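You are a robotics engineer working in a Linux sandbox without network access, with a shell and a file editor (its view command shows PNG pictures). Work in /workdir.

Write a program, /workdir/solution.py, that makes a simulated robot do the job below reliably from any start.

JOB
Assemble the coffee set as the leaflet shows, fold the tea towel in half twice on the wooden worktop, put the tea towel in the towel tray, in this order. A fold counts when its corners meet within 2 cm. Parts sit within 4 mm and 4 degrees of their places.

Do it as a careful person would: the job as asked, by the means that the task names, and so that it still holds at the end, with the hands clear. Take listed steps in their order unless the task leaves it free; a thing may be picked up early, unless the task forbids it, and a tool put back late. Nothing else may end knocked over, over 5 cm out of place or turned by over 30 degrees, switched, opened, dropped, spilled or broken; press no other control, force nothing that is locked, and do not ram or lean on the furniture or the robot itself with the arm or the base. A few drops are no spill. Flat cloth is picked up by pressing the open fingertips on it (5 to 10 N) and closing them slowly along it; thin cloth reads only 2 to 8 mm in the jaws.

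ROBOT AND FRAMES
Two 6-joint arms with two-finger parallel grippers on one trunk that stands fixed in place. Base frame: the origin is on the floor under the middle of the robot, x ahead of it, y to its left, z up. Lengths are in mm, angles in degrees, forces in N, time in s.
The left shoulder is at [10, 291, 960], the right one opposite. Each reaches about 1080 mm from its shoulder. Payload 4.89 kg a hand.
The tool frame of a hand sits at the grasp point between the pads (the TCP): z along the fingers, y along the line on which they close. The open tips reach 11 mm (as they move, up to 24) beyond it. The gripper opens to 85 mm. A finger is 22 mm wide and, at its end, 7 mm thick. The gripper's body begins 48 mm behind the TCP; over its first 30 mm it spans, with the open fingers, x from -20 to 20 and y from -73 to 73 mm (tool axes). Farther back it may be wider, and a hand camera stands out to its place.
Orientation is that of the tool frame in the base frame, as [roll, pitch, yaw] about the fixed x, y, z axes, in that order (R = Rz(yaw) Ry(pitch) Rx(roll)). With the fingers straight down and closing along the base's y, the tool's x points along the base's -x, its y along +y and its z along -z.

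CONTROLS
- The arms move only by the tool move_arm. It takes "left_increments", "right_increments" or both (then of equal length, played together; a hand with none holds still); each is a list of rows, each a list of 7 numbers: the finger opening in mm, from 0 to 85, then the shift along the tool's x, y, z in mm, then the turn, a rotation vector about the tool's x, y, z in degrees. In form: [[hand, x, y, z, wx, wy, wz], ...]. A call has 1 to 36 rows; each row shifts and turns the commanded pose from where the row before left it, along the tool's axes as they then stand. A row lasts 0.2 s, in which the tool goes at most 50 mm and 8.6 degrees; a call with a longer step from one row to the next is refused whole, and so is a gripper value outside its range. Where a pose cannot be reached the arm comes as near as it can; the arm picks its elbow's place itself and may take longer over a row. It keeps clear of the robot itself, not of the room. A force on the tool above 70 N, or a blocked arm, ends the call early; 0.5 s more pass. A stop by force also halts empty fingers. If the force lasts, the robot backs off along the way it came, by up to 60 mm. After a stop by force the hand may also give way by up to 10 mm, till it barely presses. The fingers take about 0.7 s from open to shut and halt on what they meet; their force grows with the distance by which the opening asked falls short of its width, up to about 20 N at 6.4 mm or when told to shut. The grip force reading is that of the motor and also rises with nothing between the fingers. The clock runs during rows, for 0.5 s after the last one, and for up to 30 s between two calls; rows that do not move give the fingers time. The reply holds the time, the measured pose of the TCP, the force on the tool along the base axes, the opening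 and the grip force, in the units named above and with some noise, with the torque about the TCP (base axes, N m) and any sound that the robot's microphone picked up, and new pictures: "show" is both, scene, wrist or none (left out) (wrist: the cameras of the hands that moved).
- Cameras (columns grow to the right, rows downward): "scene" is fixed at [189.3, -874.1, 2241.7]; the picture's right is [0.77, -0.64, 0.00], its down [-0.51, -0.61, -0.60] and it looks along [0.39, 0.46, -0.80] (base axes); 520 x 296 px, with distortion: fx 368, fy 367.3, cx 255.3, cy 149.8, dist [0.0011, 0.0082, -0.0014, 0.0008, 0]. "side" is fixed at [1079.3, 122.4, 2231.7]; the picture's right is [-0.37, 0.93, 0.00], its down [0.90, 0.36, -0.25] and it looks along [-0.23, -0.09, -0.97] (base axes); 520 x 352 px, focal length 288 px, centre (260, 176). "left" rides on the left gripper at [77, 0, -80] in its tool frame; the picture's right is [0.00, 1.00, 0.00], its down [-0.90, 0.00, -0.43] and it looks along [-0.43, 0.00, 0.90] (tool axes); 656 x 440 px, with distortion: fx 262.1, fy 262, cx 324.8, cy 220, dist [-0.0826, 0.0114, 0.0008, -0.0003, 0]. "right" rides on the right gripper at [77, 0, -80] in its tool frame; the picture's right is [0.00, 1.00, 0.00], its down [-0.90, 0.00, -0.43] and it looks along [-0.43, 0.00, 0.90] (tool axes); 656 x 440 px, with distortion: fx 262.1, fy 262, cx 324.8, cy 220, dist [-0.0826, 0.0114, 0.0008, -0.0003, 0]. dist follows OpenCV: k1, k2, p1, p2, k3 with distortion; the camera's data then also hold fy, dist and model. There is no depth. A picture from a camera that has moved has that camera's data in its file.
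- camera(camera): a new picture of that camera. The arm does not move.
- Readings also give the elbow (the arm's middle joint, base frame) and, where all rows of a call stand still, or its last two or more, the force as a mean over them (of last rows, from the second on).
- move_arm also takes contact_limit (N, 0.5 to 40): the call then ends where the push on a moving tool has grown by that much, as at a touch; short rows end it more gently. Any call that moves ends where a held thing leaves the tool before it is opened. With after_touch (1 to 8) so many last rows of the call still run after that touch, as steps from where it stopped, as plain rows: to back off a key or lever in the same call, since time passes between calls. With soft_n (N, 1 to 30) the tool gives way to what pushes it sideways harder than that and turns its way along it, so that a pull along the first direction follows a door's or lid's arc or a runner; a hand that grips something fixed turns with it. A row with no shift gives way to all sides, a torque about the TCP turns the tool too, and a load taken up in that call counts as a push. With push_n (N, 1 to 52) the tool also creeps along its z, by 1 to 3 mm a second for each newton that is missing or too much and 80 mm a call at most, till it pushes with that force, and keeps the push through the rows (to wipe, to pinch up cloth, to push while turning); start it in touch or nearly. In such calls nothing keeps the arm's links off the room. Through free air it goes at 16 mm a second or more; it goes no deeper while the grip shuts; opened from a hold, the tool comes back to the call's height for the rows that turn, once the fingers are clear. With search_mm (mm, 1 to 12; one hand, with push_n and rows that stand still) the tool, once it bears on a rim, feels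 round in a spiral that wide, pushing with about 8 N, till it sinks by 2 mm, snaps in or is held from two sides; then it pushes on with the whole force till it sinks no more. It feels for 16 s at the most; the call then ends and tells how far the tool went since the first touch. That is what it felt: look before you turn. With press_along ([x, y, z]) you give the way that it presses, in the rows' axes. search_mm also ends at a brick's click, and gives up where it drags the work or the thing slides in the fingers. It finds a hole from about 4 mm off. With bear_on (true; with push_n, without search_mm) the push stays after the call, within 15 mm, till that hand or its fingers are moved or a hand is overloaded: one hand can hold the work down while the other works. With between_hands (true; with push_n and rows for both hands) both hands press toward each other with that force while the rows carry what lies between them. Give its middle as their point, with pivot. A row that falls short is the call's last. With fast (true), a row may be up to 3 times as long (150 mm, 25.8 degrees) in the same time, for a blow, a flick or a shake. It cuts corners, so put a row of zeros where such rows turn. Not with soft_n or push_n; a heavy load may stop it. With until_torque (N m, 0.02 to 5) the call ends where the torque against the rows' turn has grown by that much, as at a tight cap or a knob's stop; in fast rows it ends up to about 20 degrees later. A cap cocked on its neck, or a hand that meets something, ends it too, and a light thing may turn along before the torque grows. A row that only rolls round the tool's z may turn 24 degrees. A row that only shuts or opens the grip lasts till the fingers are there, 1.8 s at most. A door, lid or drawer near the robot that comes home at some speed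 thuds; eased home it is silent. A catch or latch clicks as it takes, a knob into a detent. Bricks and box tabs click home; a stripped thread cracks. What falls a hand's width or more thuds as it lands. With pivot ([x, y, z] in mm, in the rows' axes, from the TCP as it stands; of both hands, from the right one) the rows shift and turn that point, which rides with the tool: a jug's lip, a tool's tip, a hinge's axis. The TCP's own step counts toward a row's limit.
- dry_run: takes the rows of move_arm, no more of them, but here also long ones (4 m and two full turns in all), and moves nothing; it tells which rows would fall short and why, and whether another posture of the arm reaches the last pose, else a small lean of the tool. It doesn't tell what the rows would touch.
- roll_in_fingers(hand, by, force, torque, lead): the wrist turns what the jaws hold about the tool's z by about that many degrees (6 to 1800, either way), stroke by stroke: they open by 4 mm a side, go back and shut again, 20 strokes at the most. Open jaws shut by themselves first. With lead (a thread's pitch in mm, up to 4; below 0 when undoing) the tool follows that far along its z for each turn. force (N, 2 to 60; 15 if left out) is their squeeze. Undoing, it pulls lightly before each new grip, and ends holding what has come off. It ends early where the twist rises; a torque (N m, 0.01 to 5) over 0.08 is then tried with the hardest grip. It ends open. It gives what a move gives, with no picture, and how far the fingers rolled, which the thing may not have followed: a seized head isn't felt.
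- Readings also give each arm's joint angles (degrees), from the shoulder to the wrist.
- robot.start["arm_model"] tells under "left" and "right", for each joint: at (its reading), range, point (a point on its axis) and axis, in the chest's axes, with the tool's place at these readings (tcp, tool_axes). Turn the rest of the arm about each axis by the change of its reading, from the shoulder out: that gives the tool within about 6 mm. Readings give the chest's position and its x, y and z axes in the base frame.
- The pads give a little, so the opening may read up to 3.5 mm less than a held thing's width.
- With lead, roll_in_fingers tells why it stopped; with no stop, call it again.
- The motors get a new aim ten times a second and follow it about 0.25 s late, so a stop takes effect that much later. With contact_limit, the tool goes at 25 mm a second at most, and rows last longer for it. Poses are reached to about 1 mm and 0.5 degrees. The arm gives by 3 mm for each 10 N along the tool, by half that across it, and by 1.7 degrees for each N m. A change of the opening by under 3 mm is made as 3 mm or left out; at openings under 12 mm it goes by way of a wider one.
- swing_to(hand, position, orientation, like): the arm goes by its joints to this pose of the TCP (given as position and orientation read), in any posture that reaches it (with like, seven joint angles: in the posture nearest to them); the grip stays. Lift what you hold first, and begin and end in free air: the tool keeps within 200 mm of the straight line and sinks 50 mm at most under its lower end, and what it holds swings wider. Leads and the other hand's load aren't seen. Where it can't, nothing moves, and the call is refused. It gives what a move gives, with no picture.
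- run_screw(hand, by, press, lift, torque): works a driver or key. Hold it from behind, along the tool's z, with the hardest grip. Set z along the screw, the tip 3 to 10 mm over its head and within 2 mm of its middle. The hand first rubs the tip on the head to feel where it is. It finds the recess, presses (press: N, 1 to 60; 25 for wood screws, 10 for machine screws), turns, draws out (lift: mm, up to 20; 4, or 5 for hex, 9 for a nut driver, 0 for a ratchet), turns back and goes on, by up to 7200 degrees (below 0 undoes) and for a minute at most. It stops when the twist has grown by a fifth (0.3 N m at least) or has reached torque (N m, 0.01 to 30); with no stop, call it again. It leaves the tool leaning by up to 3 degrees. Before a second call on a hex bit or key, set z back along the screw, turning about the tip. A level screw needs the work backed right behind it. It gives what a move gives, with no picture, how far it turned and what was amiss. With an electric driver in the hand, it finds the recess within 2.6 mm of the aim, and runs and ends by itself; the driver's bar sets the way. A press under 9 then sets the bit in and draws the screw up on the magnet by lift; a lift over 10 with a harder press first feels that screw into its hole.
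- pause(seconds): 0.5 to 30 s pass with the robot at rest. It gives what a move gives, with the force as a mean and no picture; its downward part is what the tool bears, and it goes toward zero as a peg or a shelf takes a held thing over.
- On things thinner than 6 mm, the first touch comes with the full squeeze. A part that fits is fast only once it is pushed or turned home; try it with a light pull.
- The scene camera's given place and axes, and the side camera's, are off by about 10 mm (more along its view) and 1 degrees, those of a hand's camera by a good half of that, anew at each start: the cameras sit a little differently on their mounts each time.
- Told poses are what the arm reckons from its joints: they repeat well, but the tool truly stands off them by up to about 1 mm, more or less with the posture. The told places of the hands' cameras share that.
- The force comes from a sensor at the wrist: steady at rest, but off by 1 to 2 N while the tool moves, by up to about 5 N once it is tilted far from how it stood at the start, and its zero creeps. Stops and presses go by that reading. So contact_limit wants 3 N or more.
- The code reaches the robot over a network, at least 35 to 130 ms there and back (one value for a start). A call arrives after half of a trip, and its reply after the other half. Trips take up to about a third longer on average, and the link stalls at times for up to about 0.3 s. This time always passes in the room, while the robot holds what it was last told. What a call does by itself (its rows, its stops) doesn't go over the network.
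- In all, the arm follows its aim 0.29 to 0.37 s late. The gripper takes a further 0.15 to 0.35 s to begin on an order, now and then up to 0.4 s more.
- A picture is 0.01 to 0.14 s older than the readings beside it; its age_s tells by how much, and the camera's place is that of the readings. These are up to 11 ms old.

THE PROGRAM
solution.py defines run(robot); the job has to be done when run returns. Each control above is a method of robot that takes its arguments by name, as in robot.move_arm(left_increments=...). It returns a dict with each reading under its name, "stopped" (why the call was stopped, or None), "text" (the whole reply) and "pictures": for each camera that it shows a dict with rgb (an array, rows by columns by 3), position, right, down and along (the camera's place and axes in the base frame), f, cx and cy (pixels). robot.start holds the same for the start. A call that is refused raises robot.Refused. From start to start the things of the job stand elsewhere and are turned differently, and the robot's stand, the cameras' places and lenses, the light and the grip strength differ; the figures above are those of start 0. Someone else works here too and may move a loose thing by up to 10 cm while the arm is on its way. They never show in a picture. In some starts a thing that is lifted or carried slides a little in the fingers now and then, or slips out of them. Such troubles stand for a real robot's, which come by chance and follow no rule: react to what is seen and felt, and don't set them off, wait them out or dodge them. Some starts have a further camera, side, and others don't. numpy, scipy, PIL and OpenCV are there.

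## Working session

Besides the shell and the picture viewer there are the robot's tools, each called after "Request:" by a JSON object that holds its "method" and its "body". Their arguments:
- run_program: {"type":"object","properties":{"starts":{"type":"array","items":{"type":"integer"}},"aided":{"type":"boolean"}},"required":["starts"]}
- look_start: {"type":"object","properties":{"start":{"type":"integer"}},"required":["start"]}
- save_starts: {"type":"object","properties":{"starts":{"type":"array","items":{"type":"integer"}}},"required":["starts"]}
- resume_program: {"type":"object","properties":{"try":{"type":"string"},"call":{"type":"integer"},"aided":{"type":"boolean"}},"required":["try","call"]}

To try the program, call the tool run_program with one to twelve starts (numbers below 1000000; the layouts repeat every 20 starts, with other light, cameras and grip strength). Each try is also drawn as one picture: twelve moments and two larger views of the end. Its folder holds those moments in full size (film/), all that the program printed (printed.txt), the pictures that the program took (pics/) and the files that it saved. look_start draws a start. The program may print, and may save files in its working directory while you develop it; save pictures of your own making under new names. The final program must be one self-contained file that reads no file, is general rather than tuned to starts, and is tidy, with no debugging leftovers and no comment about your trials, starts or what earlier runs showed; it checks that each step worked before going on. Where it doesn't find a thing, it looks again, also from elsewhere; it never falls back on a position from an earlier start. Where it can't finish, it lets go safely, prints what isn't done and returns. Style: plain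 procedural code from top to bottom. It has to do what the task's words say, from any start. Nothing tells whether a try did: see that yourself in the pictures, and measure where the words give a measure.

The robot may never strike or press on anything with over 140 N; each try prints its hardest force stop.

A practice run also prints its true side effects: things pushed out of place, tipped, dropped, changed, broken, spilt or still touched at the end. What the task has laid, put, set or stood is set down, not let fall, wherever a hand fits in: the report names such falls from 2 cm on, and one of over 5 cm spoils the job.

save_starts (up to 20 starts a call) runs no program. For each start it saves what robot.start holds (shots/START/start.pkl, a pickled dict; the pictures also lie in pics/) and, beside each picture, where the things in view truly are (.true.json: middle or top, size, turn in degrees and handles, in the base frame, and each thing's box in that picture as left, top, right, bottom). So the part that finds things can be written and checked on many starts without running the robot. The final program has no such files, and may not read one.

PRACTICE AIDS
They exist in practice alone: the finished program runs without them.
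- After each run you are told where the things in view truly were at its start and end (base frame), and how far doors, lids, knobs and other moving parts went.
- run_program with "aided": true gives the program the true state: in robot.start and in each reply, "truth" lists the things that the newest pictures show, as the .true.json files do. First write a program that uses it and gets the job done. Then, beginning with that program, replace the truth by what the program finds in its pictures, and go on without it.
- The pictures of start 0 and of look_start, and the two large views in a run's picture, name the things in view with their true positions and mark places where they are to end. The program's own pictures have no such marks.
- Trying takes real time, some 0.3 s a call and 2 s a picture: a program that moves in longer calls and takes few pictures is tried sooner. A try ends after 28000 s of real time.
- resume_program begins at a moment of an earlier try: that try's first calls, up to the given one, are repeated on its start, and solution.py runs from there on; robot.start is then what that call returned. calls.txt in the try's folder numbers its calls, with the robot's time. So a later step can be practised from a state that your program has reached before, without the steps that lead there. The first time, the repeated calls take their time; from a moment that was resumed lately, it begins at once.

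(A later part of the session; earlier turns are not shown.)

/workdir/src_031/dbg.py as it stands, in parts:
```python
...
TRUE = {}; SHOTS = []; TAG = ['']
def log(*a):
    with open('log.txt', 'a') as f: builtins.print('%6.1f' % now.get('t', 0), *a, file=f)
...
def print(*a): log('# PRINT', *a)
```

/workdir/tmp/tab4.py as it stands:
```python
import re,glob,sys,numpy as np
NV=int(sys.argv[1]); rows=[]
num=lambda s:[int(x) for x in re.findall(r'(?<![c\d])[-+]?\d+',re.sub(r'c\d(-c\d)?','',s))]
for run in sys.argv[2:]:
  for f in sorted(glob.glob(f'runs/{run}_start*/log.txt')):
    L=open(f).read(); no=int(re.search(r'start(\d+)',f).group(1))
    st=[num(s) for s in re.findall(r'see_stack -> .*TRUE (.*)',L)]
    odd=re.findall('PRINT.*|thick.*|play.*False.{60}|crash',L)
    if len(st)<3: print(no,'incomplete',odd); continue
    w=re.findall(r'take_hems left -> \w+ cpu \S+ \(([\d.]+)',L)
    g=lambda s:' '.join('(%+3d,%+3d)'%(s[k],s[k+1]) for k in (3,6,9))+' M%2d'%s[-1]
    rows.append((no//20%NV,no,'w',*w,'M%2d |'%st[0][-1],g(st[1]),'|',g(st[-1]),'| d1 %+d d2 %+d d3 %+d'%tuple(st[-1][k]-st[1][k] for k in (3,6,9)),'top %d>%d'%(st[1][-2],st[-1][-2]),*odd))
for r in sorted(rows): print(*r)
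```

```bash
cd /workdir && for r in 054 055 056 057 058 059; do echo "== $r"; python3 tmp/tab4.py 4 $r 2>/dev/null | cut -c1-200; done
```

```text
== 054
0 560 w M13 | (+11, -2) ( +3, -1) (+16, -1) M16 | (+10, +2) ( +3, +0) (+13, +8) M15 | d1 -1 d2 +0 d3 -3 top 20>28
0 562 w M20 | (+11, -3) ( +1, +4) (+15, -6) M17 | ( +8, +7) ( +0, +1) (+15, +4) M16 | d1 -3 d2 -1 d3 +0 top 23>33 play fold_sideways  False None ('left', '[ 696.5 -156.9 1023.8    0.1   -0.2   89.9]'
0 566 w M15 | (+11, -3) ( -1, +2) (+13, -1) M14 | (+10, +3) ( +0, +6) (+12, +9) M15 | d1 -1 d2 +1 d3 -1 top 19>29 play  False stopped in row 6 (left hand): the held thing left the tool;
0 575 w M11 | (+10, -2) ( +1, +0) (+12, +0) M12 | (+10, +2) ( +2, +6) (+12,+13) M18 | d1 +0 d2 +1 d3 +0 top 22>31
3 540 w M11 | (+11, -2) ( +2, -3) (+14, -4) M15 | (+11, +3) ( +2, +2) ( +4,+17) M17 | d1 +0 d2 +0 d3 -10 top 19>30
3 542 w M16 | ( +9, -2) ( +0, -1) (+15, -4) M16 | ( +8, +7) ( +0, +7) (+15, +6) M16 | d1 -1 d2 +0 d3 +0 top 20>31 play fold_sideways  False None ('left', '[ 697.7 -156.2 1023.8    0.4    0.    90. ]'
3 546 w M21 | (+11, -3) ( -2, +8) (+13, -5) M20 | ( +4,+10) ( -4, +5) (+10, +8) M14 | d1 -7 d2 -2 d3 -3 top 25>33
3 555 w M16 | (+11, -2) ( +1, +1) (+16, -2) M16 | (+10, +2) ( +1, +4) (+11,+12) M16 | d1 -1 d2 +0 d3 -5 top 19>29
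== 055
602 incomplete ['play fold_sideways  False stopped in row 4 (left hand): the held thing left the tool;', 'PRINT Not done: fold the tea towel, put the tea towel in the tray (row 1 steps farther than a 
0 640 w M13 | ( +1, +3) ( -5, -9) ( -2, -2) M13 | ( +1, +6) ( -4, -8) ( -3, +4) M15 | d1 +0 d2 +1 d3 -1 top 18>26
0 642 w M 8 | ( +4, +2) ( -4, -1) ( +1, +4) M 9 | ( +2, +8) ( -5, +3) ( -8,+17) M19 | d1 -2 d2 -1 d3 -9 top 20>29
0 646 w M 7 | ( +3, +5) ( -3, +2) ( +0, +5) M 7 | ( +0,+17) ( -4,+11) ( -1,+21) M21 | d1 -3 d2 -1 d3 -1 top 19>32
1 580 w M 9 | ( +3, +2) ( +2,-12) ( +6, -6) M14 | ( +5, +4) ( +2,-17) ( +7, -5) M21 | d1 +2 d2 +0 d3 +1 top 23>26
1 582 w M10 | ( +5, +4) ( +0, +1) ( +6, +4) M 7 | ( +5,+12) ( -1, +6) ( -1,+17) M17 | d1 +0 d2 -1 d3 -7 top 20>29
1 586 w M14 | ( +2, +2) ( -1,-12) ( +4, -5) M14 | ( +3, +3) ( +0,-15) ( +3, -3) M18 | d1 +1 d2 +1 d3 -1 top 22>29
2 600 w M 9 | ( +6, +2) ( -1, -7) ( +1, -1) M11 | ( +9, +5) ( +3, -7) ( +5, +2) M13 | d1 +3 d2 +4 d3 +4 top 18>25
2 606 w M10 | ( +1, +2) ( -1, -7) ( +5, -2) M 9 | ( -2,+16) ( -7, +4) ( -5,+12) M16 | d1 -3 d2 -6 d3 -10 top 19>33
3 620 w M 8 | ( +2, +3) ( -5, +0) ( +0, +3) M 8 | ( +3,+12) ( -4, +7) ( -6,+18) M19 | d1 +1 d2 +1 d3 -6 top 20>29
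3 622 w M12 | ( -1, +4) ( -3, -1) ( +1, -8) M12 | ( -1, +5) ( -2,-31) ( -3,-20) M36 | d1 +0 d2 +1 d3 -4 top 25>25
3 626 w M10 | ( +3, +2) ( -4, -7) ( +1, -5) M11 | ( +2, +1) ( +5,-24) ( +6,-14) M25 | d1 -1 d2 +9 d3 +5 top 20>25
== 056
660 incomplete ['PRINT Not done: put the tea towel in the tray (the tea towel was not found folded twice).']
666 incomplete ['PRINT Not done: put the tea towel in the tray (the tea towel was not found folded twice).']
680 incomplete ['PRINT Not done: put the tea towel in the tray (the tea towel was not found folded twice).']
686 incomplete ['PRINT Not done: put the tea towel in the tray (the tea towel was not found folded twice).']
700 incomplete ['PRINT Not done: put the tea towel in the tray (the tea towel was not found folded twice).']
706 incomplete ['PRINT Not done: put the tea towel in the tray (the tea towel was not found folded twice).']
== 057
720 incomplete []
726 incomplete []
740 incomplete []
746 incomplete []
760 incomplete []
766 incomplete []
== 058
0 800 w 3.2 M10 | ( +4, +2) (-12, +6) ( -6, +4) M16 | ( +5, +4) ( -2,+12) ( +8,+17) M19 | d1 +1 d2 +10 d3 +14 top 22>27
0 802 w 4.1 M 9 | ( +4, +0) ( +2, +5) ( +9, +2) M 9 | ( +5, +7) ( +7,+10) (+19,+12) M22 | d1 +1 d2 +5 d3 +10 top 20>23 thick ['left'] 4.1
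0 806 w 3.6 M 7 | ( +5, +2) ( +1, +6) ( +3, +5) M 6 | ( +6, +3) ( +7, +6) (+15,+12) M19 | d1 +1 d2 +6 d3 +12 top 20>23
1 820 w 4.4 M 8 | ( +6, +0) ( +1, -3) ( +4, -3) M 6 | ( +8, +0) (+14, +7) (+20,+10) M22 | d1 +2 d2 +13 d3 +16 top 20>24 thick ['right'] 7.2 thick ['left'] 4.4
1 822 w 3.6 M10 | ( +5, +0) ( -6, +3) ( -1, +4) M11 | ( +7, +2) ( +2, +9) (+12,+13) M18 | d1 +2 d2 +8 d3 +13 top 19>23
1 826 w 3.5 M 9 | ( +3, -1) ( -1, +7) ( -2, +1) M 9 | ( +6, -1) ( +7,+11) (+16,+13) M21 | d1 +3 d2 +8 d3 +18 top 20>24
3 780 w 3.2 M19 | ( +3, -3) (-17, +2) ( -6, +0) M21 | (+18, +0) ( +0, +5) (+11, +9) M19 | d1 +15 d2 +17 d3 +17 top 19>27
3 782 w 4.0 M 6 | ( +4, -1) ( +0, +3) ( +5, +0) M 6 | ( +5, -2) ( +7, +6) (+20,+10) M22 | d1 +1 d2 +7 d3 +15 top 19>26
3 786 w 3.5 M10 | ( +4, +0) ( +0, +7) ( +5, +2) M 8 | ( +6, +4) (+10,+15) (+19,+12) M22 | d1 +2 d2 +10 d3 +14 top 22>24
== 059
782 incomplete []
```

```bash
cd /workdir && cat > tmp/opt.py <<'E'
import re,glob,numpy as np,itertools
num=lambda s:[int(x) for x in re.findall(r'(?<![c\d])[-+]?\d+',re.sub(r'c\d(-c\d)?','',s))]
S=[]
for run,right in (('062',11),('063',11),('064',11),('066',12),('067',12)):
  for f in sorted(glob.glob(f'runs/{run}_start*/log.txt')):
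    L=open(f).read(); no=int(re.search(r'start(\d+)',f).group(1))
    st=[num(s) for s in re.findall(r'see_stack -> .*TRUE (.*)',L)]
    if len(st)<3 or no in(2102,2266): continue
    r=right+(run=='062' and no//20%3==2)
    C=lambda s:np.array([(0,0)]+[(s[k],s[k+1]) for k in (3,6,9)],float)
    a,b,c=C(st[0]),C(st[1]),C(st[-1])
    a=np.c_[a[:,1],-a[:,0]]
    for m in (a,b,c): m[2:,0]+=r-12
    S.append((run,no,a,b,c))
M=lambda m:max(np.hypot(*(m[i]-m[j])) for i,j in itertools.combinations(range(4),2))
print(len(S))
for k,name in ((2,'worktop'),(3,'turned'),(4,'tray')):
    A=np.array([s[k] for s in S]); print(name,'mean',A.mean(0).round(1).tolist(),'sd',A.std(0).round(1).tolist())
for d in (0,1,2,3,4,5):
  for dy in (0,2,4):
    w=[];t=[]
    for run,no,a,b,c in S:
        a,b,c=a.copy(),b.copy(),c.copy()
        for m in (a,b,c): m[2:,0]-=d; m[2:,1]-=dy
        w.append(min(M(a),M(b)));t.append(M(c))
    w,t=np.array(w),np.array(t)
    print(12+d,dy,'worktop mean %.1f >17:%d >19.5:%d'%(w.mean(),(w>17).sum(),(w>19.5).sum()),'tray mean %.1f >17:%d >19.5:%d'%(t.mean(),(t>17).sum(),(t>19.5).sum()),'either',((w>19.5)|(t>19.5)).sum())
E
python3 tmp/opt.py
```

```text
57
worktop mean [[0.0, 0.0], [4.3, -0.4], [-1.3, 5.5], [-0.0, 2.2]] sd [[0.0, 0.0], [2.3, 3.7], [5.7, 3.1], [5.6, 4.3]]
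turned mean [[0.0, 0.0], [3.5, -6.0], [-2.0, 0.8], [1.0, -2.6]] sd [[0.0, 0.0], [2.0, 3.3], [6.0, 4.7], [5.7, 5.7]]
tray mean [[0.0, 0.0], [5.7, -3.4], [3.1, 2.3], [11.2, 2.5]] sd [[0.0, 0.0], [2.2, 3.6], [5.9, 5.4], [5.7, 6.6]]
12 0 worktop mean 10.8 >17:3 >19.5:2 tray mean 14.6 >17:13 >19.5:7 either 8
12 2 worktop mean 10.1 >17:2 >19.5:1 tray mean 14.4 >17:13 >19.5:7 either 7
12 4 worktop mean 9.9 >17:1 >19.5:0 tray mean 14.5 >17:13 >19.5:6 either 6
13 0 worktop mean 11.1 >17:6 >19.5:2 tray mean 14.1 >17:11 >19.5:6 either 7
13 2 worktop mean 10.5 >17:2 >19.5:1 tray mean 13.9 >17:9 >19.5:6 either 6
13 4 worktop mean 10.2 >17:3 >19.5:0 tray mean 14.0 >17:12 >19.5:6 either 6
14 0 worktop mean 11.6 >17:9 >19.5:2 tray mean 13.8 >17:9 >19.5:5 either 6
14 2 worktop mean 10.9 >17:4 >19.5:1 tray mean 13.5 >17:9 >19.5:4 either 4
14 4 worktop mean 10.7 >17:5 >19.5:0 tray mean 13.6 >17:9 >19.5:4 either 4
15 0 worktop mean 12.1 >17:10 >19.5:2 tray mean 13.5 >17:10 >19.5:5 either 6
15 2 worktop mean 11.5 >17:7 >19.5:1 tray mean 13.2 >17:7 >19.5:3 either 3
15 4 worktop mean 11.2 >17:7 >19.5:1 tray mean 13.3 >17:8 >19.5:3 either 3
16 0 worktop mean 12.8 >17:11 >19.5:4 tray mean 13.4 >17:10 >19.5:4 either 7
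16 2 worktop mean 12.1 >17:9 >19.5:3 tray mean 13.1 >17:9 >19.5:5 either 7
16 4 worktop mean 11.8 >17:10 >19.5:2 tray mean 13.2 >17:9 >19.5:2 either 4
17 0 worktop mean 13.5 >17:17 >19.5:7 tray mean 13.4 >17:11 >19.5:5 either 11
17 2 worktop mean 12.8 >17:14 >19.5:5 tray mean 13.1 >17:9 >19.5:2 either 7
17 4 worktop mean 12.5 >17:12 >19.5:4 tray mean 13.1 >17:11 >19.5:2 either 6
```

```bash
cd /workdir && grep -E "see_towel|see_stack|take_hems right|pinch" runs/067_start2222/log.txt | cut -c1-220; cat > tmp/bim.py <<'E'
import re,glob,numpy as np
num=lambda s:[int(x) for x in re.findall(r'(?<![c\d])[-+]?\d+',re.sub(r'c\d(-c\d)?','',s))]
R=[]
for run,right in (('063',11),('064',11),('066',12),('067',12)):
  for f in sorted(glob.glob(f'runs/{run}_start*/log.txt')):
    L=open(f).read(); no=int(re.search(r'start(\d+)',f).group(1))
    tw=re.findall(r'see_towel -> (.*?) cpu \S+ TRUE (.*)',L); st=re.findall(r'see_stack -> (.*?) cpu \S+ TRUE (.*)',L)
    seen=np.array(num(tw[-1][0])).reshape(4,2); t=num(tw[-1][1]); s=num(st[0][1]); seen2=np.array(num(st[0][0])).reshape(4,2)
    w=re.findall(r'take_hems right -> \w+ cpu \S+ \(([\d.]+)',L)[-1]
    mid=seen[:,1].mean(); goal=2*mid-seen[3,1]-right
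    c3=s[1]+s[10]; c2=s[1]+s[7]
    R.append((s[10]+right-12,no,'w',w,'c0 moved',s[1]-t[1],'c3-goal %.0f c2-goal %.0f'%(c3-goal,c2-goal),'c0-(goal+r) %.0f'%(t[1]-goal-right),'len',t[7]-t[1],'seen near y - c0', seen2[0,1]-s[1], 'far', seen2[1,1]-s[1],'width',seen2[2:,1].mean()-seen2[:2,1].mean(),'spine-c0',seen2[2:,1].mean()-s[1],'top',s[-2]))
for r in sorted(R): print(*r)
E
python3 tmp/bim.py
```

```text
  33.5 # see_towel -> (659,-159) (961,-159) (965,240) (668,241) cpu 0.2 TRUE (659,-161,1) (961,-163,1) (968,240,1) (667,241,1)
  47.9 # see_towel -> (563,-156) (847,-154) (846,245) (561,242) cpu 0.2 TRUE (561,-162,-24) (847,-157,1) (845,246,1) (555,240,-23)
  56.7 # pinch [left,right] 36 -> True cpu 0.0 [2.0, 2.0]
  70.9 # see_towel -> (564,-153) (707,-154) (704,249) (561,240) cpu 0.2 TRUE c0(-12,-163,-3) c1(+8,+3,11) c3(-13,240,0) c2-c3(+0,-2,13) top 16 MAX 9
  82.1   play take_hems right True None ('right', '[573.3 226.6 913.   88.2   0.   89.8]', 'to', '[573.  226.3 913.   88.    0.   90. ]', 'F', [-3.8, 0.1, -2.4], 'w', 50.4)
  90.5 # take_hems right -> True cpu 0.0 (6.8, '')
  97.0 # pinch [left] 24 -> True cpu 0.0 [2.3]
 122.9 # see_stack -> (559,-160) (708,-155) (715,31) (553,34) cpu 0.1 TRUE c0(-10,-158,-6) c1(-2,+4,7) c2(-4,+3,7) c3(+2,-2,13) top 27 MAX 8
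 145.5 # see_stack -> (610,-104) (802,-111) (807,47) (613,52) cpu 0.1 TRUE c0(42,44,1) c1(+3,-1,10) c2(+0,+1,9) c3(-4,-6,16) top 25 MAX 9
 201.3 # see_stack -> (697,318) (899,324) (890,491) (686,469) cpu 0.1 TRUE c0(119,463,5) c1(+7,+2,13) c2(-8,-1,5) c3(+3,+1,20) top 27 MAX 15
-10 2100 w 2.4 c0 moved 7 c3-goal -3 c2-goal -6 c0-(goal+r) -12 len 401 seen near y - c0 -9 far -11 width 200.0 spine-c0 190.0 top 21
-10 2275 w 2.3 c0 moved 9 c3-goal -2 c2-goal -5 c0-(goal+r) -13 len 402 seen near y - c0 -9 far -8 width 197.0 spine-c0 188.5 top 27
-8 2121 w 2.4 c0 moved 5 c3-goal -2 c2-goal -2 c0-(goal+r) -10 len 402 seen near y - c0 -7 far -2 width 197.0 spine-c0 192.5 top 25
-8 2129 w 2.4 c0 moved 2 c3-goal -9 c2-goal -10 c0-(goal+r) -15 len 402 seen near y - c0 -8 far 0 width 199.0 spine-c0 195.0 top 26
-8 2139 w 2.3 c0 moved 8 c3-goal -2 c2-goal -2 c0-(goal+r) -14 len 402 seen near y - c0 -7 far -13 width 201.0 spine-c0 191.0 top 22
-8 2160 w 2.4 c0 moved 0 c3-goal -8 c2-goal -12 c0-(goal+r) -12 len 402 seen near y - c0 -9 far -1 width 202.5 spine-c0 197.5 top 23
-7 2080 w 2.5 c0 moved 2 c3-goal -6 c2-goal -4 c0-(goal+r) -12 len 403 seen near y - c0 -3 far 0 width 193.5 spine-c0 192.0 top 23
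-6 2066 w 2.3 c0 moved 6 c3-goal 0 c2-goal 0 c0-(goal+r) -12 len 402 seen near y - c0 -7 far -8 width 198.5 spine-c0 191.0 top 24
-6 2166 w 2.6 c0 moved 3 c3-goal -1 c2-goal -1 c0-(goal+r) -10 len 402 seen near y - c0 -5 far -3 width 196.5 spine-c0 192.5 top 27
-6 2182 w 2.2 c0 moved 3 c3-goal -4 c2-goal -4 c0-(goal+r) -12 len 402 seen near y - c0 -8 far -5 width 199.5 spine-c0 193.0 top 24
-6 2255 w 2.5 c0 moved 6 c3-goal -2 c2-goal -5 c0-(goal+r) -14 len 402 seen near y - c0 -8 far -9 width 200.5 spine-c0 192.0 top 22
-5 2086 w 2.4 c0 moved -1 c3-goal -12 c2-goal -16 c0-(goal+r) -18 len 402 seen near y - c0 -6 far 0 width 195.5 spine-c0 192.5 top 25
-5 2220 w 2.3 c0 moved 3 c3-goal -2 c2-goal -1 c0-(goal+r) -12 len 403 seen near y - c0 -5 far -6 width 196.5 spine-c0 191.0 top 22
-5 2240 w 2.3 c0 moved -1 c3-goal -4 c2-goal -3 c0-(goal+r) -10 len 401 seen near y - c0 -5 far 1 width 197.0 spine-c0 195.0 top 21
-4 2095 w 2.4 c0 moved -5 c3-goal -8 c2-goal -16 c0-(goal+r) -12 len 402 seen near y - c0 -8 far 3 width 196.0 spine-c0 193.5 top 23
-3 2082 w 2.6 c0 moved -2 c3-goal -4 c2-goal 2 c0-(goal+r) -12 len 403 seen near y - c0 0 far 11 width 191.0 spine-c0 196.5 top 24
-2 2162 w 2.3 c0 moved 3 c3-goal 0 c2-goal -2 c0-(goal+r) -13 len 402 seen near y - c0 -5 far -5 width 197.0 spine-c0 192.0 top 26
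-2 2222 w 6.8 c0 moved 5 c3-goal 1 c2-goal 6 c0-(goal+r) -14 len 403 seen near y - c0 -2 far 3 width 190.0 spine-c0 190.5 top 27
-1 2060 w 2.3 c0 moved -4 c3-goal -4 c2-goal -4 c0-(goal+r) -11 len 401 seen near y - c0 0 far 11 width 194.5 spine-c0 200.0 top 26
-1 2062 w 2.4 c0 moved -2 c3-goal -3 c2-goal -4 c0-(goal+r) -12 len 402 seen near y - c0 -1 far 0 width 198.0 spine-c0 197.5 top 23
-1 2124 w 2.5 c0 moved 2 c3-goal -0 c2-goal -2 c0-(goal+r) -14 len 401 seen near y - c0 -2 far -3 width 198.5 spine-c0 196.0 top 23
-1 2125 w 2.5 c0 moved -6 c3-goal -4 c2-goal -5 c0-(goal+r) -9 len 401 seen near y - c0 -2 far 4 width 196.5 spine-c0 197.5 top 26
-1 2127 w 2.3 c0 moved -3 c3-goal -1 c2-goal -3 c0-(goal+r) -9 len 400 seen near y - c0 0 far 10 width 195.5 spine-c0 200.5 top 23
-1 2136 w 2.3 c0 moved 4 c3-goal 4 c2-goal 2 c0-(goal+r) -12 len 402 seen near y - c0 -3 far -5 width 199.0 spine-c0 195.0 top 23
-1 2186 w 2.6 c0 moved -4 c3-goal -9 c2-goal -15 c0-(goal+r) -16 len 401 seen near y - c0 -5 far 7 width 199.5 spine-c0 200.5 top 28
0 2175 w 2.6 c0 moved 0 c3-goal -2 c2-goal -4 c0-(goal+r) -14 len 402 seen near y - c0 -1 far 1 width 198.0 spine-c0 198.0 top 21
0 2200 w 2.3 c0 moved -3 c3-goal -1 c2-goal -1 c0-(goal+r) -10 len 401 seen near y - c0 -1 far 5 width 196.0 spine-c0 198.0 top 22
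2 2138 w 2.3 c0 moved 0 c3-goal 1 c2-goal -1 c0-(goal+r) -13 len 402 seen near y - c0 0 far 0 width 197.5 spine-c0 197.5 top 20
2 2242 w 2.4 c0 moved 3 c3-goal 2 c2-goal 5 c0-(goal+r) -15 len 402 seen near y - c0 0 far -2 width 198.5 spine-c0 197.5 top 22
3 2106 w 2.5 c0 moved -9 c3-goal -5 c2-goal -4 c0-(goal+r) -11 len 401 seen near y - c0 5 far 16 width 192.5 spine-c0 203.0 top 22
3 2123 w 2.5 c0 moved -8 c3-goal -4 c2-goal -4 c0-(goal+r) -11 len 401 seen near y - c0 4 far 13 width 196.0 spine-c0 204.5 top 24
3 2133 w 2.3 c0 moved -7 c3-goal -7 c2-goal -6 c0-(goal+r) -15 len 402 seen near y - c0 3 far 11 width 196.0 spine-c0 203.0 top 23
3 2235 w 2.4 c0 moved -6 c3-goal -3 c2-goal -3 c0-(goal+r) -12 len 401 seen near y - c0 1 far 10 width 194.5 spine-c0 200.0 top 24
3 2266 w 2.4 c0 moved -5 c3-goal -3 c2-goal -4 c0-(goal+r) -13 len 401 seen near y - c0 1 far 3 width 196.0 spine-c0 198.0 top 21
4 2128 w 2.3 c0 moved -7 c3-goal -2 c2-goal -2 c0-(goal+r) -11 len 402 seen near y - c0 4 far 14 width 193.5 spine-c0 202.5 top 21
5 2102 w 2.3 c0 moved -10 c3-goal -2 c2-goal -2 c0-(goal+r) -9 len 402 seen near y - c0 6 far 15 width 194.0 spine-c0 204.5 top 21
5 2131 w 2.5 c0 moved -12 c3-goal -6 c2-goal -8 c0-(goal+r) -10 len 402 seen near y - c0 3 far 16 width 197.5 spine-c0 207.0 top 21
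5 2215 w 2.4 c0 moved -6 c3-goal -1 c2-goal -2 c0-(goal+r) -12 len 401 seen near y - c0 4 far 12 width 193.5 spine-c0 201.5 top 21
6 2075 w 2.6 c0 moved -8 c3-goal -4 c2-goal -6 c0-(goal+r) -14 len 402 seen near y - c0 3 far 13 width 194.5 spine-c0 202.5 top 20
6 2195 w 2.3 c0 moved -10 c3-goal -3 c2-goal -5 c0-(goal+r) -11 len 401 seen near y - c0 4 far 17 width 193.0 spine-c0 203.5 top 21
7 2115 w 2.4 c0 moved -7 c3-goal 0 c2-goal -2 c0-(goal+r) -12 len 401 seen near y - c0 5 far 13 width 194.0 spine-c0 203.0 top 20
7 2180 w 2.4 c0 moved -9 c3-goal -3 c2-goal -5 c0-(goal+r) -13 len 401 seen near y - c0 5 far 14 width 197.5 spine-c0 207.0 top 18
7 2206 w 2.6 c0 moved -10 c3-goal -3 c2-goal -7 c0-(goal+r) -12 len 402 seen near y - c0 3 far 20 width 197.0 spine-c0 208.5 top 24
7 2246 w 2.4 c0 moved -8 c3-goal -0 c2-goal -4 c0-(goal+r) -12 len 401 seen near y - c0 3 far 17 width 195.5 spine-c0 205.5 top 24
8 2202 w 2.5 c0 moved -10 c3-goal -3 c2-goal -5 c0-(goal+r) -13 len 403 seen near y - c0 5 far 20 width 195.5 spine-c0 208.0 top 21
8 2226 w 2.5 c0 moved -11 c3-goal -6 c2-goal -8 c0-(goal+r) -14 len 402 seen near y - c0 6 far 21 width 194.0 spine-c0 207.5 top 22
9 2262 w 6.2 c0 moved -15 c3-goal -6 c2-goal -14 c0-(goal+r) -12 len 403 seen near y - c0 3 far 18 width 195.5 spine-c0 206.0 top 25
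10 2260 w 2.4 c0 moved -7 c3-goal 0 c2-goal -4 c0-(goal+r) -14 len 402 seen near y - c0 6 far 11 width 196.0 spine-c0 204.5 top 19
```

```bash
cd /workdir && grep -H "# ARC" runs/05[45]_start*/log.txt | cut -c6-200; for r in 054 055 058 061 062 063 064 065 066; do f=$(ls -d runs/${r}_start* | head -1); echo $r; grep -hE "^ARC|lift = " $f/solution.py | cut -c1-200; done
```

```text
054_start540/log.txt: 111.6 # ARC 10:(+0,-2) 17:(-3,+3) 22:(+1,-5) 26:(+1,-5) 30:(+1,-5) 34:(+0,-10) c3-hand [ -8.9 -21.3   5.2]
054_start542/log.txt: 106.8 # ARC 10:(+0,+0) 17:(+2,-2) 22:(+2,-3) 26:(+2,-3) 30:(+2,-3) 34:(+0,-4) c3-hand [ -6.3 -24.9   3.5]
054_start546/log.txt: 107.5 # ARC 10:(+0,+0) 17:(+2,-3) 22:(+2,-3) 26:(+2,-3) 30:(+2,-3) 34:(-1,-9) c3-hand [ -7.4 -24.5   2.7]
054_start555/log.txt: 106.3 # ARC 10:(+0,+0) 17:(+1,-3) 22:(+1,-4) 26:(+1,-4) 30:(+1,-4) 34:(-1,-5) c3-hand [ -5.7 -21.2   4.1]
054_start560/log.txt: 110.4 # ARC 10:(+0,+0) 17:(+1,-4) 22:(+1,-5) 26:(+2,-5) 30:(+2,-5) 34:(-2,-9) c3-hand [ -6.4 -23.9   5.2]
054_start562/log.txt: 106.8 # ARC 10:(+0,+0) 17:(+2,-4) 22:(+2,-4) 26:(+2,-4) 30:(+2,-4) 34:(-2,-9) c3-hand [ -6.5 -22.5   4.7]
054_start566/log.txt: 112.9 # ARC 10:(+0,+0) 17:(+1,-2) 22:(+1,-3) 26:(+2,-3) 30:(+2,-3) 34:(+2,-5) c3-hand [ -7.  -22.5   4.4]
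054_start575/log.txt: 109.8 # ARC 10:(+0,+0) 17:(+1,-3) 22:(+2,-4) 26:(+2,-4) 30:(+2,-4) 34:(+1,-9) c3-hand [ -7.3 -20.8   3.2]
055_start600/log.txt: 111.5 # ARC 10:(+0,+0) 17:(-2,+4) 22:(-1,+1) 26:(-1,+1) 30:(-1,+1) 34:(-2,-1) c3-hand [-11.2 -16.8   2.6]
055_start606/log.txt: 109.6 # ARC 10:(+0,+0) 17:(-3,+3) 22:(-2,+3) 26:(-2,+3) 30:(-2,+3) 34:(-1,+2) c3-hand [-11.  -16.2   2.6]
055_start640/log.txt: 105.1 # ARC 10:(+0,-2) 17:(+1,-4) 22:(+1,-4) 26:(+1,-4) 30:(+1,-4) 34:(+1,-4) c3-hand [-12.8 -18.7   4.3]
055_start642/log.txt: 107.0 # ARC 10:(+0,-3) 17:(+1,-4) 22:(+2,-5) 26:(+2,-6) 30:(+2,-6) 34:(+1,-11) c3-hand [ -9.1 -18.3   2.7]
055_start646/log.txt: 105.6 # ARC 10:(+3,+3) 17:(+5,-1) 22:(+5,-1) 26:(+5,-1) 30:(+5,-1) 34:(+2,-7) c3-hand [-15.4 -16.6   4.4]
054
ARC = ((0, 0.03, 0.25, 0.45, 0.55, 0.65, 0.8, 0.92, 1), (0, 14, 107, 184, 193, 166, 95, 31, 0))
        lift = np.interp(way, *ARC) * vec(0, 0, 1, 0, 0, 0)
055
ARC = ((0, 0.03, 0.25, 0.45, 0.55, 0.65, 0.8, 0.92, 1), (0, 14, 107, 184, 193, 166, 95, 31, 0))
        lift = np.interp(way, *ARC) * vec(0, 0, 1, 0, 0, 0)
058
ARC = ((0, 0.03, 0.25, 0.45, 0.55, 0.65, 0.8, 0.92, 1), (0, 14, 107, 184, 193, 166, 95, 31, 0))
        lift = np.interp(way, *ARC) * vec(0, 0, 1, 0, 0, 0)
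061
ARC = ((0, 0.03, 0.25, 0.45, 0.55, 0.65, 0.8, 0.92, 1), (0, 14, 107, 184, 193, 166, 95, 31, 0))
        lift = np.interp(way, *ARC) * vec(0, 0, 1, 0, 0, 0)
062
ARC = ((0, 0.03, 0.25, 0.45, 0.55, 0.65, 0.8, 0.92, 1), (0, 14, 107, 184, 193, 166, 95, 31, 0))
        lift = np.interp(way, *ARC) * vec(0, 0, 1, 0, 0, 0)
063
ARC = ((0, 0.03, 0.25, 0.45, 0.55, 0.65, 0.8, 0.92, 1), (0, 14, 107, 184, 193, 166, 95, 31, 0))
        lift = np.interp(way, *ARC) * vec(0, 0, 1, 0, 0, 0)
064
ARC = ((0, 0.03, 0.25, 0.45, 0.55, 0.65, 0.8, 0.92, 1), (0, 14, 111, 195, 205, 176, 100, 34, 0))
        lift = np.interp(way, *ARC) * vec(0, 0, 1, 0, 0, 0)
065
ARC = ((0, 0.03, 0.25, 0.45, 0.55, 0.65, 0.8, 0.92, 1), (0, 14, 111, 195, 205, 176, 100, 34, 0))
        lift = np.interp(way, *ARC) * vec(0, 0, 1, 0, 0, 0)
066
ARC = ((0, 0.03, 0.25, 0.45, 0.55, 0.65, 0.8, 0.92, 1), (0, 14, 111, 195, 205, 176, 100, 34, 0))
        lift = np.interp(way, *ARC) * vec(0, 0, 1, 0, 0, 0)
```

```bash
cd /workdir && tail -4 runs/063_start2100/solution.py | cut -c1-400; cat > tmp/bim.py <<'E'
import re,glob,sys,numpy as np
num=lambda s:[int(x) for x in re.findall(r'(?<![c\d])[-+]?\d+',re.sub(r'c\d(-c\d)?','',s))]
R=[]
for run in sys.argv[1:]:
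  for f in sorted(glob.glob(f'runs/{run}_start*/log.txt')):
    L=open(f).read(); no=int(re.search(r'start(\d+)',f).group(1))
    tw=re.findall(r'see_towel -> (.*?) cpu \S+ TRUE (.*)',L); st=re.findall(r'see_stack -> (.*?) cpu \S+ TRUE (.*)',L)
    if not st: continue
    t=num(tw[-1][1]); s=num(st[0][1]); t0=num(tw[-2][1]); t00=num(tw[0][1])
    R.append((run,no//20%3,s[1]-t[1],no,'dx %+d'%(s[0]-t[0]),'c0 before',t[0],t[2],'c1',t[3:6],'c3',t[6],t[8],'c2-c3',t[9:11],'| off c2 %+d c3 %+d'%(s[7],s[10]),'top',t[-2],s[-2],'y',t[1],'edge',t0[0], 'skew', t0[3]-t0[6]))
for r in sorted(R): print(*r)
E
python3 tmp/bim.py 061 062 063 064 066 067
```

```text
SIDE_OVER = [{'left': -14, 'right': 11}, {'left': -14, 'right': 11}, {'left': -14, 'right': 11}][V]
if V == 0: ARC = ((0, 0.03, 0.25, 0.45, 0.55, 0.65, 0.8, 0.92, 1), (0, 14, 109, 189, 199, 171, 98, 33, 0))
if V == 1: ARC = ((0, 0.03, 0.25, 0.45, 0.55, 0.65, 0.8, 0.92, 1), (0, 14, 111, 195, 205, 176, 100, 34, 0))
if V == 2: ARC = ((0, 0.03, 0.25, 0.45, 0.55, 0.65, 0.8, 0.92, 1), (0, 14, 107, 184, 200, 185, 120, 45, 0))
061 0 -9 972 dx +3 c0 before -13 -7 c1 [2, 3, 6] c3 -13 -7 c2-c3 [-10, 0] | off c2 -3 c3 +2 top 16 28 y -113 edge 562 skew 3
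061 0 -8 965 dx +4 c0 before -13 -7 c1 [1, 3, 6] c3 -12 -4 c2-c3 [-8, 0] | off c2 +0 c3 +4 top 16 19 y -55 edge 561 skew 1
061 0 -3 961 dx +4 c0 before -12 -3 c1 [3, 4, 9] c3 -15 -3 c2-c3 [0, 1] | off c2 +2 c3 +4 top 16 18 y -113 edge 561 skew 2
061 0 -1 971 dx +5 c0 before -12 -11 c1 [-1, 1, 3] c3 -9 -2 c2-c3 [-9, -2] | off c2 -8 c3 -4 top 15 26 y -112 edge 611 skew 2
061 0 0 979 dx +3 c0 before -13 -7 c1 [3, 4, 7] c3 -15 -4 c2-c3 [1, 1] | off c2 -3 c3 +1 top 16 19 y -62 edge 561 skew 2
061 0 6 968 dx +3 c0 before -12 -10 c1 [0, 4, 5] c3 -14 -7 c2-c3 [-3, 1] | off c2 -9 c3 -7 top 16 20 y -110 edge 562 skew 1
061 1 -7 989 dx +3 c0 before -15 -10 c1 [0, 1, 5] c3 -7 0 c2-c3 [-12, -2] | off c2 +0 c3 +2 top 15 20 y -110 edge 611 skew 0
061 1 -6 990 dx +3 c0 before -14 -6 c1 [9, 1, 10] c3 -14 -5 c2-c3 [-8, -3] | off c2 +4 c3 +5 top 16 23 y -112 edge 562 skew 4
061 1 -5 997 dx +3 c0 before -14 -7 c1 [6, 1, 9] c3 -15 -6 c2-c3 [-7, -3] | off c2 -1 c3 +3 top 15 19 y -105 edge 561 skew -1
061 1 -3 993 dx +7 c0 before -13 -5 c1 [8, 2, 10] c3 -15 -7 c2-c3 [-9, -2] | off c2 +2 c3 +4 top 16 22 y -89 edge 561 skew 1
061 1 4 987 dx +2 c0 before -12 -5 c1 [6, 2, 9] c3 -12 -4 c2-c3 [-10, -2] | off c2 -5 c3 -7 top 16 21 y -112 edge 561 skew 4
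061 1 10 983 dx -8 c0 before -14 -7 c1 [8, 1, 9] c3 -12 -3 c2-c3 [-9, -4] | off c2 +5 c3 -8 top 15 37 y -111 edge 561 skew 1
062 0 -8 2055 dx +4 c0 before -13 -8 c1 [7, 2, 9] c3 -12 -2 c2-c3 [-4, -1] | off c2 +6 c3 +6 top 16 22 y -112 edge 559 skew 2
062 0 -5 2040 dx +5 c0 before -15 -11 c1 [4, 3, 6] c3 -14 -2 c2-c3 [1, 0] | off c2 +3 c3 +6 top 16 19 y -113 edge 561 skew 3
062 0 3 2046 dx +5 c0 before -14 -11 c1 [3, 3, 5] c3 -11 -1 c2-c3 [-1, 0] | off c2 -8 c3 -6 top 16 25 y -111 edge 561 skew 1
062 0 6 2042 dx +2 c0 before -12 -6 c1 [5, 4, 9] c3 -14 -3 c2-c3 [-2, -1] | off c2 -7 c3 -6 top 16 24 y -162 edge 561 skew 2
062 1 -10 2006 dx +4 c0 before -14 -10 c1 [5, 2, 7] c3 -14 -3 c2-c3 [-4, -2] | off c2 +4 c3 +5 top 16 26 y -111 edge 561 skew 1
062 1 -7 2002 dx +3 c0 before -11 -5 c1 [7, 3, 10] c3 -15 -5 c2-c3 [-1, -1] | off c2 +8 c3 +9 top 16 19 y -162 edge 562 skew 3
062 1 -4 2015 dx +3 c0 before -13 -7 c1 [5, 3, 9] c3 -14 -5 c2-c3 [-4, -1] | off c2 +4 c3 +5 top 15 21 y -114 edge 561 skew 1
062 1 -1 2000 dx +6 c0 before -14 -12 c1 [3, 4, 5] c3 -14 -5 c2-c3 [-2, 0] | off c2 +1 c3 +2 top 16 22 y -111 edge 562 skew 6
062 2 -8 2022 dx +6 c0 before -17 -12 c1 [7, 3, 8] c3 -13 -1 c2-c3 [-1, -3] | off c2 +5 c3 +6 top 16 20 y -162 edge 561 skew 0
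062 2 4 2026 dx +2 c0 before -14 -8 c1 [9, 2, 9] c3 -13 -2 c2-c3 [-2, -1] | off c2 -9 c3 -6 top 16 26 y -112 edge 561 skew 3
062 2 5 2020 dx +1 c0 before -12 -3 c1 [8, 1, 11] c3 -10 0 c2-c3 [-6, -3] | off c2 -9 c3 -7 top 15 23 y -113 edge 561 skew 4
062 2 5 2035 dx +1 c0 before -13 -7 c1 [6, 3, 9] c3 -13 -2 c2-c3 [-5, -2] | off c2 -8 c3 -7 top 16 22 y -113 edge 561 skew 2
063 0 -10 2102 dx +7 c0 before -16 -12 c1 [6, 2, 7] c3 -12 -1 c2-c3 [-1, -2] | off c2 +6 c3 +6 top 16 21 y -161 edge 561 skew 1
063 0 -9 2106 dx +5 c0 before -17 -18 c1 [0, 4, 5] c3 -14 -2 c2-c3 [-2, -1] | off c2 +5 c3 +4 top 16 22 y -112 edge 562 skew 2
063 0 -7 2115 dx +4 c0 before -13 -9 c1 [5, 2, 7] c3 -12 -2 c2-c3 [-5, -2] | off c2 +6 c3 +8 top 16 20 y -111 edge 561 skew 0
063 0 7 2100 dx +5 c0 before -16 -10 c1 [6, 2, 7] c3 -13 -1 c2-c3 [-1, -2] | off c2 -12 c3 -9 top 16 21 y -112 edge 562 skew 5
063 1 -8 2075 dx +4 c0 before -11 -7 c1 [3, 3, 8] c3 -12 -5 c2-c3 [-7, -2] | off c2 +5 c3 +7 top 16 20 y -112 edge 562 skew 3
063 1 -4 2060 dx +5 c0 before -16 -12 c1 [5, 3, 6] c3 -14 -4 c2-c3 [-1, 0] | off c2 +0 c3 +0 top 16 26 y -114 edge 562 skew 5
063 1 -2 2062 dx +4 c0 before -13 -10 c1 [7, 2, 8] c3 -14 -4 c2-c3 [-2, -2] | off c2 -1 c3 +0 top 16 23 y -162 edge 560 skew 1
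063 1 6 2066 dx +0 c0 before -13 -5 c1 [10, 3, 10] c3 -15 -4 c2-c3 [-2, -1] | off c2 -5 c3 -5 top 16 24 y -110 edge 562 skew 4
063 2 -5 2095 dx +5 c0 before -13 -8 c1 [5, 3, 7] c3 -12 -2 c2-c3 [-3, -2] | off c2 -11 c3 -3 top 16 23 y -112 edge 561 skew 1
063 2 -2 2082 dx +4 c0 before -14 -9 c1 [5, 3, 7] c3 -14 -3 c2-c3 [-3, -2] | off c2 +4 c3 -2 top 16 24 y -163 edge 561 skew 0
063 2 -1 2086 dx +5 c0 before -12 -6 c1 [5, 4, 9] c3 -17 -12 c2-c3 [-7, -1] | off c2 -8 c3 -4 top 16 25 y -115 edge 561 skew 2
063 2 2 2080 dx +2 c0 before -15 -11 c1 [7, 4, 8] c3 -14 -4 c2-c3 [-3, -2] | off c2 -5 c3 -6 top 16 23 y -115 edge 562 skew 5
064 1 -12 2131 dx +6 c0 before -13 -11 c1 [5, 1, 7] c3 -12 -3 c2-c3 [-6, -3] | off c2 +4 c3 +6 top 15 21 y -111 edge 610 skew -1
064 1 -8 2123 dx +4 c0 before -13 -10 c1 [8, 2, 9] c3 -12 -3 c2-c3 [-3, -1] | off c2 +4 c3 +4 top 16 24 y -110 edge 560 skew 2
064 1 -7 2128 dx +6 c0 before -15 -11 c1 [6, 2, 7] c3 -13 -2 c2-c3 [-2, -2] | off c2 +5 c3 +5 top 16 21 y -111 edge 561 skew 2
064 1 -7 2133 dx +4 c0 before -14 -6 c1 [8, 3, 9] c3 -16 -6 c2-c3 [-6, -2] | off c2 +5 c3 +4 top 16 23 y -92 edge 561 skew 2
064 1 -6 2125 dx +5 c0 before -16 -10 c1 [9, 2, 10] c3 -12 0 c2-c3 [-1, -2] | off c2 -1 c3 +0 top 16 26 y -53 edge 561 skew 1
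064 1 -3 2127 dx +8 c0 before -17 -14 c1 [4, 2, 5] c3 -11 0 c2-c3 [-1, -1] | off c2 -2 c3 +0 top 16 23 y -111 edge 561 skew 0
064 1 0 2138 dx +1 c0 before -13 -5 c1 [8, 4, 10] c3 -15 -4 c2-c3 [0, 0] | off c2 +1 c3 +3 top 16 20 y -113 edge 561 skew 1
064 1 2 2124 dx +2 c0 before -12 -5 c1 [6, 4, 9] c3 -15 -4 c2-c3 [0, 0] | off c2 -2 c3 +0 top 16 23 y -113 edge 561 skew 2
064 1 2 2129 dx +8 c0 before -13 -7 c1 [7, 1, 9] c3 -11 -4 c2-c3 [-10, -3] | off c2 -8 c3 -7 top 15 26 y -113 edge 611 skew 4
064 1 4 2136 dx +0 c0 before -12 -4 c1 [10, 3, 11] c3 -15 -2 c2-c3 [-1, -2] | off c2 -2 c3 +0 top 16 23 y -113 edge 561 skew 1
064 1 5 2121 dx +6 c0 before -15 -12 c1 [3, 3, 6] c3 -13 -2 c2-c3 [-1, -2] | off c2 -7 c3 -7 top 16 25 y -112 edge 561 skew 2
064 1 8 2139 dx +3 c0 before -12 -7 c1 [6, 3, 8] c3 -14 -5 c2-c3 [-2, 0] | off c2 -7 c3 -7 top 16 22 y -63 edge 561 skew 3
066 0 0 2160 dx +4 c0 before -12 -11 c1 [5, 2, 7] c3 -13 -5 c2-c3 [-5, -3] | off c2 -11 c3 -8 top 15 23 y -113 edge 562 skew 2
066 0 0 2175 dx +5 c0 before -14 -6 c1 [6, 3, 9] c3 -13 -1 c2-c3 [-3, -1] | off c2 -2 c3 +0 top 16 21 y -112 edge 562 skew 3
066 0 3 2162 dx -1 c0 before -10 -3 c1 [12, 3, 11] c3 -15 -4 c2-c3 [1, -2] | off c2 -4 c3 -2 top 16 26 y -162 edge 561 skew 2
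066 0 3 2166 dx -1 c0 before -16 -10 c1 [6, 3, 8] c3 -14 0 c2-c3 [0, -2] | off c2 -6 c3 -6 top 16 27 y -112 edge 561 skew 2
066 1 -10 2195 dx +6 c0 before -16 -10 c1 [8, 3, 9] c3 -13 0 c2-c3 [2, 0] | off c2 +4 c3 +6 top 16 21 y -112 edge 561 skew 0
066 1 -9 2180 dx +4 c0 before -12 -6 c1 [8, 4, 10] c3 -15 -4 c2-c3 [0, 1] | off c2 +5 c3 +7 top 16 18 y -112 edge 561 skew 4
066 1 -4 2186 dx +4 c0 before -11 -6 c1 [3, 4, 8] c3 -15 -11 c2-c3 [-7, 1] | off c2 -7 c3 -1 top 16 28 y -113 edge 561 skew 5
066 1 3 2182 dx +6 c0 before -12 -5 c1 [10, 2, 10] c3 -14 -3 c2-c3 [-1, -2] | off c2 -7 c3 -6 top 16 24 y -162 edge 561 skew 0
066 2 -10 2202 dx +10 c0 before -14 -5 c1 [9, 3, 10] c3 -13 0 c2-c3 [-1, -3] | off c2 +6 c3 +8 top 16 21 y -162 edge 561 skew 1
066 2 -10 2206 dx +9 c0 before -13 -7 c1 [5, 3, 7] c3 -12 -2 c2-c3 [-5, -2] | off c2 +3 c3 +7 top 16 24 y -112 edge 561 skew 2
066 2 -6 2215 dx +6 c0 before -13 -8 c1 [7, 2, 8] c3 -12 -1 c2-c3 [-4, -2] | off c2 +4 c3 +5 top 16 21 y -111 edge 561 skew 1
066 2 -3 2200 dx +5 c0 before -14 -12 c1 [3, 2, 6] c3 -13 -2 c2-c3 [-2, -2] | off c2 +0 c3 +0 top 16 22 y -111 edge 561 skew 5
067 0 -11 2226 dx +11 c0 before -11 -4 c1 [8, 4, 10] c3 -13 -2 c2-c3 [-1, 0] | off c2 +6 c3 +8 top 16 22 y -114 edge 561 skew 2
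067 0 -6 2235 dx +4 c0 before -14 -10 c1 [6, 3, 7] c3 -14 -3 c2-c3 [-1, 0] | off c2 +3 c3 +3 top 16 24 y -111 edge 561 skew 4
067 0 3 2220 dx +1 c0 before -13 -5 c1 [8, 3, 10] c3 -14 -1 c2-c3 [-2, -2] | off c2 -4 c3 -5 top 16 22 y -113 edge 561 skew 2
067 0 5 2222 dx +2 c0 before -12 -3 c1 [8, 3, 11] c3 -13 0 c2-c3 [0, -2] | off c2 +3 c3 -2 top 16 27 y -163 edge 561 skew 2
067 1 -8 2246 dx +9 c0 before -12 -6 c1 [8, 3, 9] c3 -13 -3 c2-c3 [-2, 0] | off c2 +4 c3 +7 top 16 24 y -114 edge 561 skew 3
067 1 -1 2240 dx +3 c0 before -16 -11 c1 [7, 2, 8] c3 -14 -2 c2-c3 [-4, -3] | off c2 -4 c3 -5 top 15 21 y -112 edge 561 skew 2
067 1 3 2242 dx +1 c0 before -12 -5 c1 [9, 4, 10] c3 -16 -3 c2-c3 [2, 0] | off c2 +5 c3 +2 top 16 22 y -162 edge 561 skew 1
067 1 6 2255 dx +3 c0 before -13 -5 c1 [10, 4, 10] c3 -15 -4 c2-c3 [-4, -1] | off c2 -9 c3 -6 top 16 22 y -114 edge 562 skew 3
067 2 -15 2262 dx +3 c0 before -12 -5 c1 [7, 2, 9] c3 -9 0 c2-c3 [-4, -2] | off c2 +2 c3 +9 top 15 25 y -163 edge 561 skew 0
067 2 -7 2260 dx +0 c0 before -10 -4 c1 [8, 5, 10] c3 -16 -9 c2-c3 [1, 2] | off c2 +6 c3 +10 top 16 19 y -114 edge 561 skew 6
067 2 -5 2266 dx +4 c0 before -13 -8 c1 [8, 3, 9] c3 -15 -6 c2-c3 [-1, 1] | off c2 +2 c3 +3 top 16 21 y -112 edge 561 skew 3
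067 2 9 2275 dx +3 c0 before -14 -11 c1 [5, 4, 7] c3 -14 -5 c2-c3 [-1, 0] | off c2 -13 c3 -10 top 16 27 y -112 edge 562 skew 2
```

```bash
cd /workdir && python3 - <<'E'
s=open('tmp/opt.py').read()
s=s[:s.index('for d in (0,1')]+'''
rng=np.random.default_rng(0); R=[]
for d in (0,2,3,4,5,6,7):
 for dy in (0,2,4):
  for aside in (0,2,4,6):
   for short in (0,2,4,-2):
    w=[];t=[]
    for run,no,a,b,c in S:
        a,b,c=a.copy(),b.copy(),c.copy()
        for m in (a,b,c): m[2:,0]-=d; m[2:,1]-=dy; m[1,0]-=aside; m[2,0]+=aside; m[1:3,1]+=short
        w.append(min(M(a),M(b)));t.append(M(c))
    w,t=np.array(w),np.array(t)
    risk=1-(1/(1+np.exp((w-20)/1.2)))*(1/(1+np.exp((t-20)/1.2)))
    R.append((round(risk.mean(),3),12+d,dy,3+aside,short,'worktop %.1f max %.0f'%(w.mean(),w.max()),'tray %.1f max %.0f'%(t.mean(),t.max())))
for r in sorted(R)[:25]: print(*r)
print(*[r for r in R if r[1:5]==(12,0,3,0)][0])
'''
open('tmp/opt.py','w').write(s)
E
python3 tmp/opt.py
```

```text
57
worktop mean [[0.0, 0.0], [4.3, -0.4], [-1.3, 5.5], [-0.0, 2.2]] sd [[0.0, 0.0], [2.3, 3.7], [5.7, 3.1], [5.6, 4.3]]
turned mean [[0.0, 0.0], [3.5, -6.0], [-2.0, 0.8], [1.0, -2.6]] sd [[0.0, 0.0], [2.0, 3.3], [6.0, 4.7], [5.7, 5.7]]
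tray mean [[0.0, 0.0], [5.7, -3.4], [3.1, 2.3], [11.2, 2.5]] sd [[0.0, 0.0], [2.2, 3.6], [5.9, 5.4], [5.7, 6.6]]
0.019 18 4 9 2 worktop 10.7 max 18 tray 10.5 max 17
0.02 19 4 9 2 worktop 11.0 max 19 tray 10.1 max 17
0.021 18 4 7 0 worktop 9.9 max 18 tray 10.8 max 18
0.021 18 4 9 0 worktop 10.2 max 18 tray 10.7 max 19
0.022 19 4 9 0 worktop 10.6 max 19 tray 10.4 max 18
0.023 17 4 7 0 worktop 9.5 max 18 tray 11.1 max 18
0.023 17 4 9 2 worktop 10.4 max 18 tray 11.0 max 18
0.024 18 4 7 2 worktop 10.6 max 19 tray 10.6 max 17
0.025 19 4 7 0 worktop 10.4 max 19 tray 10.6 max 17
0.026 17 4 7 2 worktop 10.2 max 19 tray 11.0 max 18
0.026 17 4 9 0 worktop 10.0 max 18 tray 11.2 max 19
0.028 18 4 9 4 worktop 11.5 max 20 tray 10.8 max 18
0.028 19 4 7 2 worktop 11.1 max 20 tray 10.4 max 17
0.03 18 4 7 -2 worktop 9.8 max 19 tray 11.4 max 20
0.03 19 4 9 4 worktop 11.8 max 21 tray 10.4 max 18
0.032 16 4 7 0 worktop 9.1 max 17 tray 11.5 max 19
0.032 17 4 7 -2 worktop 9.4 max 19 tray 11.7 max 20
0.033 17 4 9 4 worktop 11.3 max 20 tray 11.3 max 18
0.033 18 4 9 -2 worktop 10.1 max 18 tray 11.4 max 21
0.033 19 2 9 2 worktop 11.1 max 19 tray 10.2 max 19
0.033 19 4 7 -2 worktop 10.3 max 19 tray 11.3 max 19
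0.033 19 4 9 -2 worktop 10.4 max 19 tray 11.1 max 20
0.034 16 4 7 2 worktop 9.9 max 18 tray 11.4 max 19
0.034 16 4 9 2 worktop 10.3 max 17 tray 11.6 max 19
0.034 17 4 5 0 worktop 10.4 max 19 tray 11.8 max 18
0.145 12 0 3 0 worktop 10.8 max 22 tray 14.6 max 25
```

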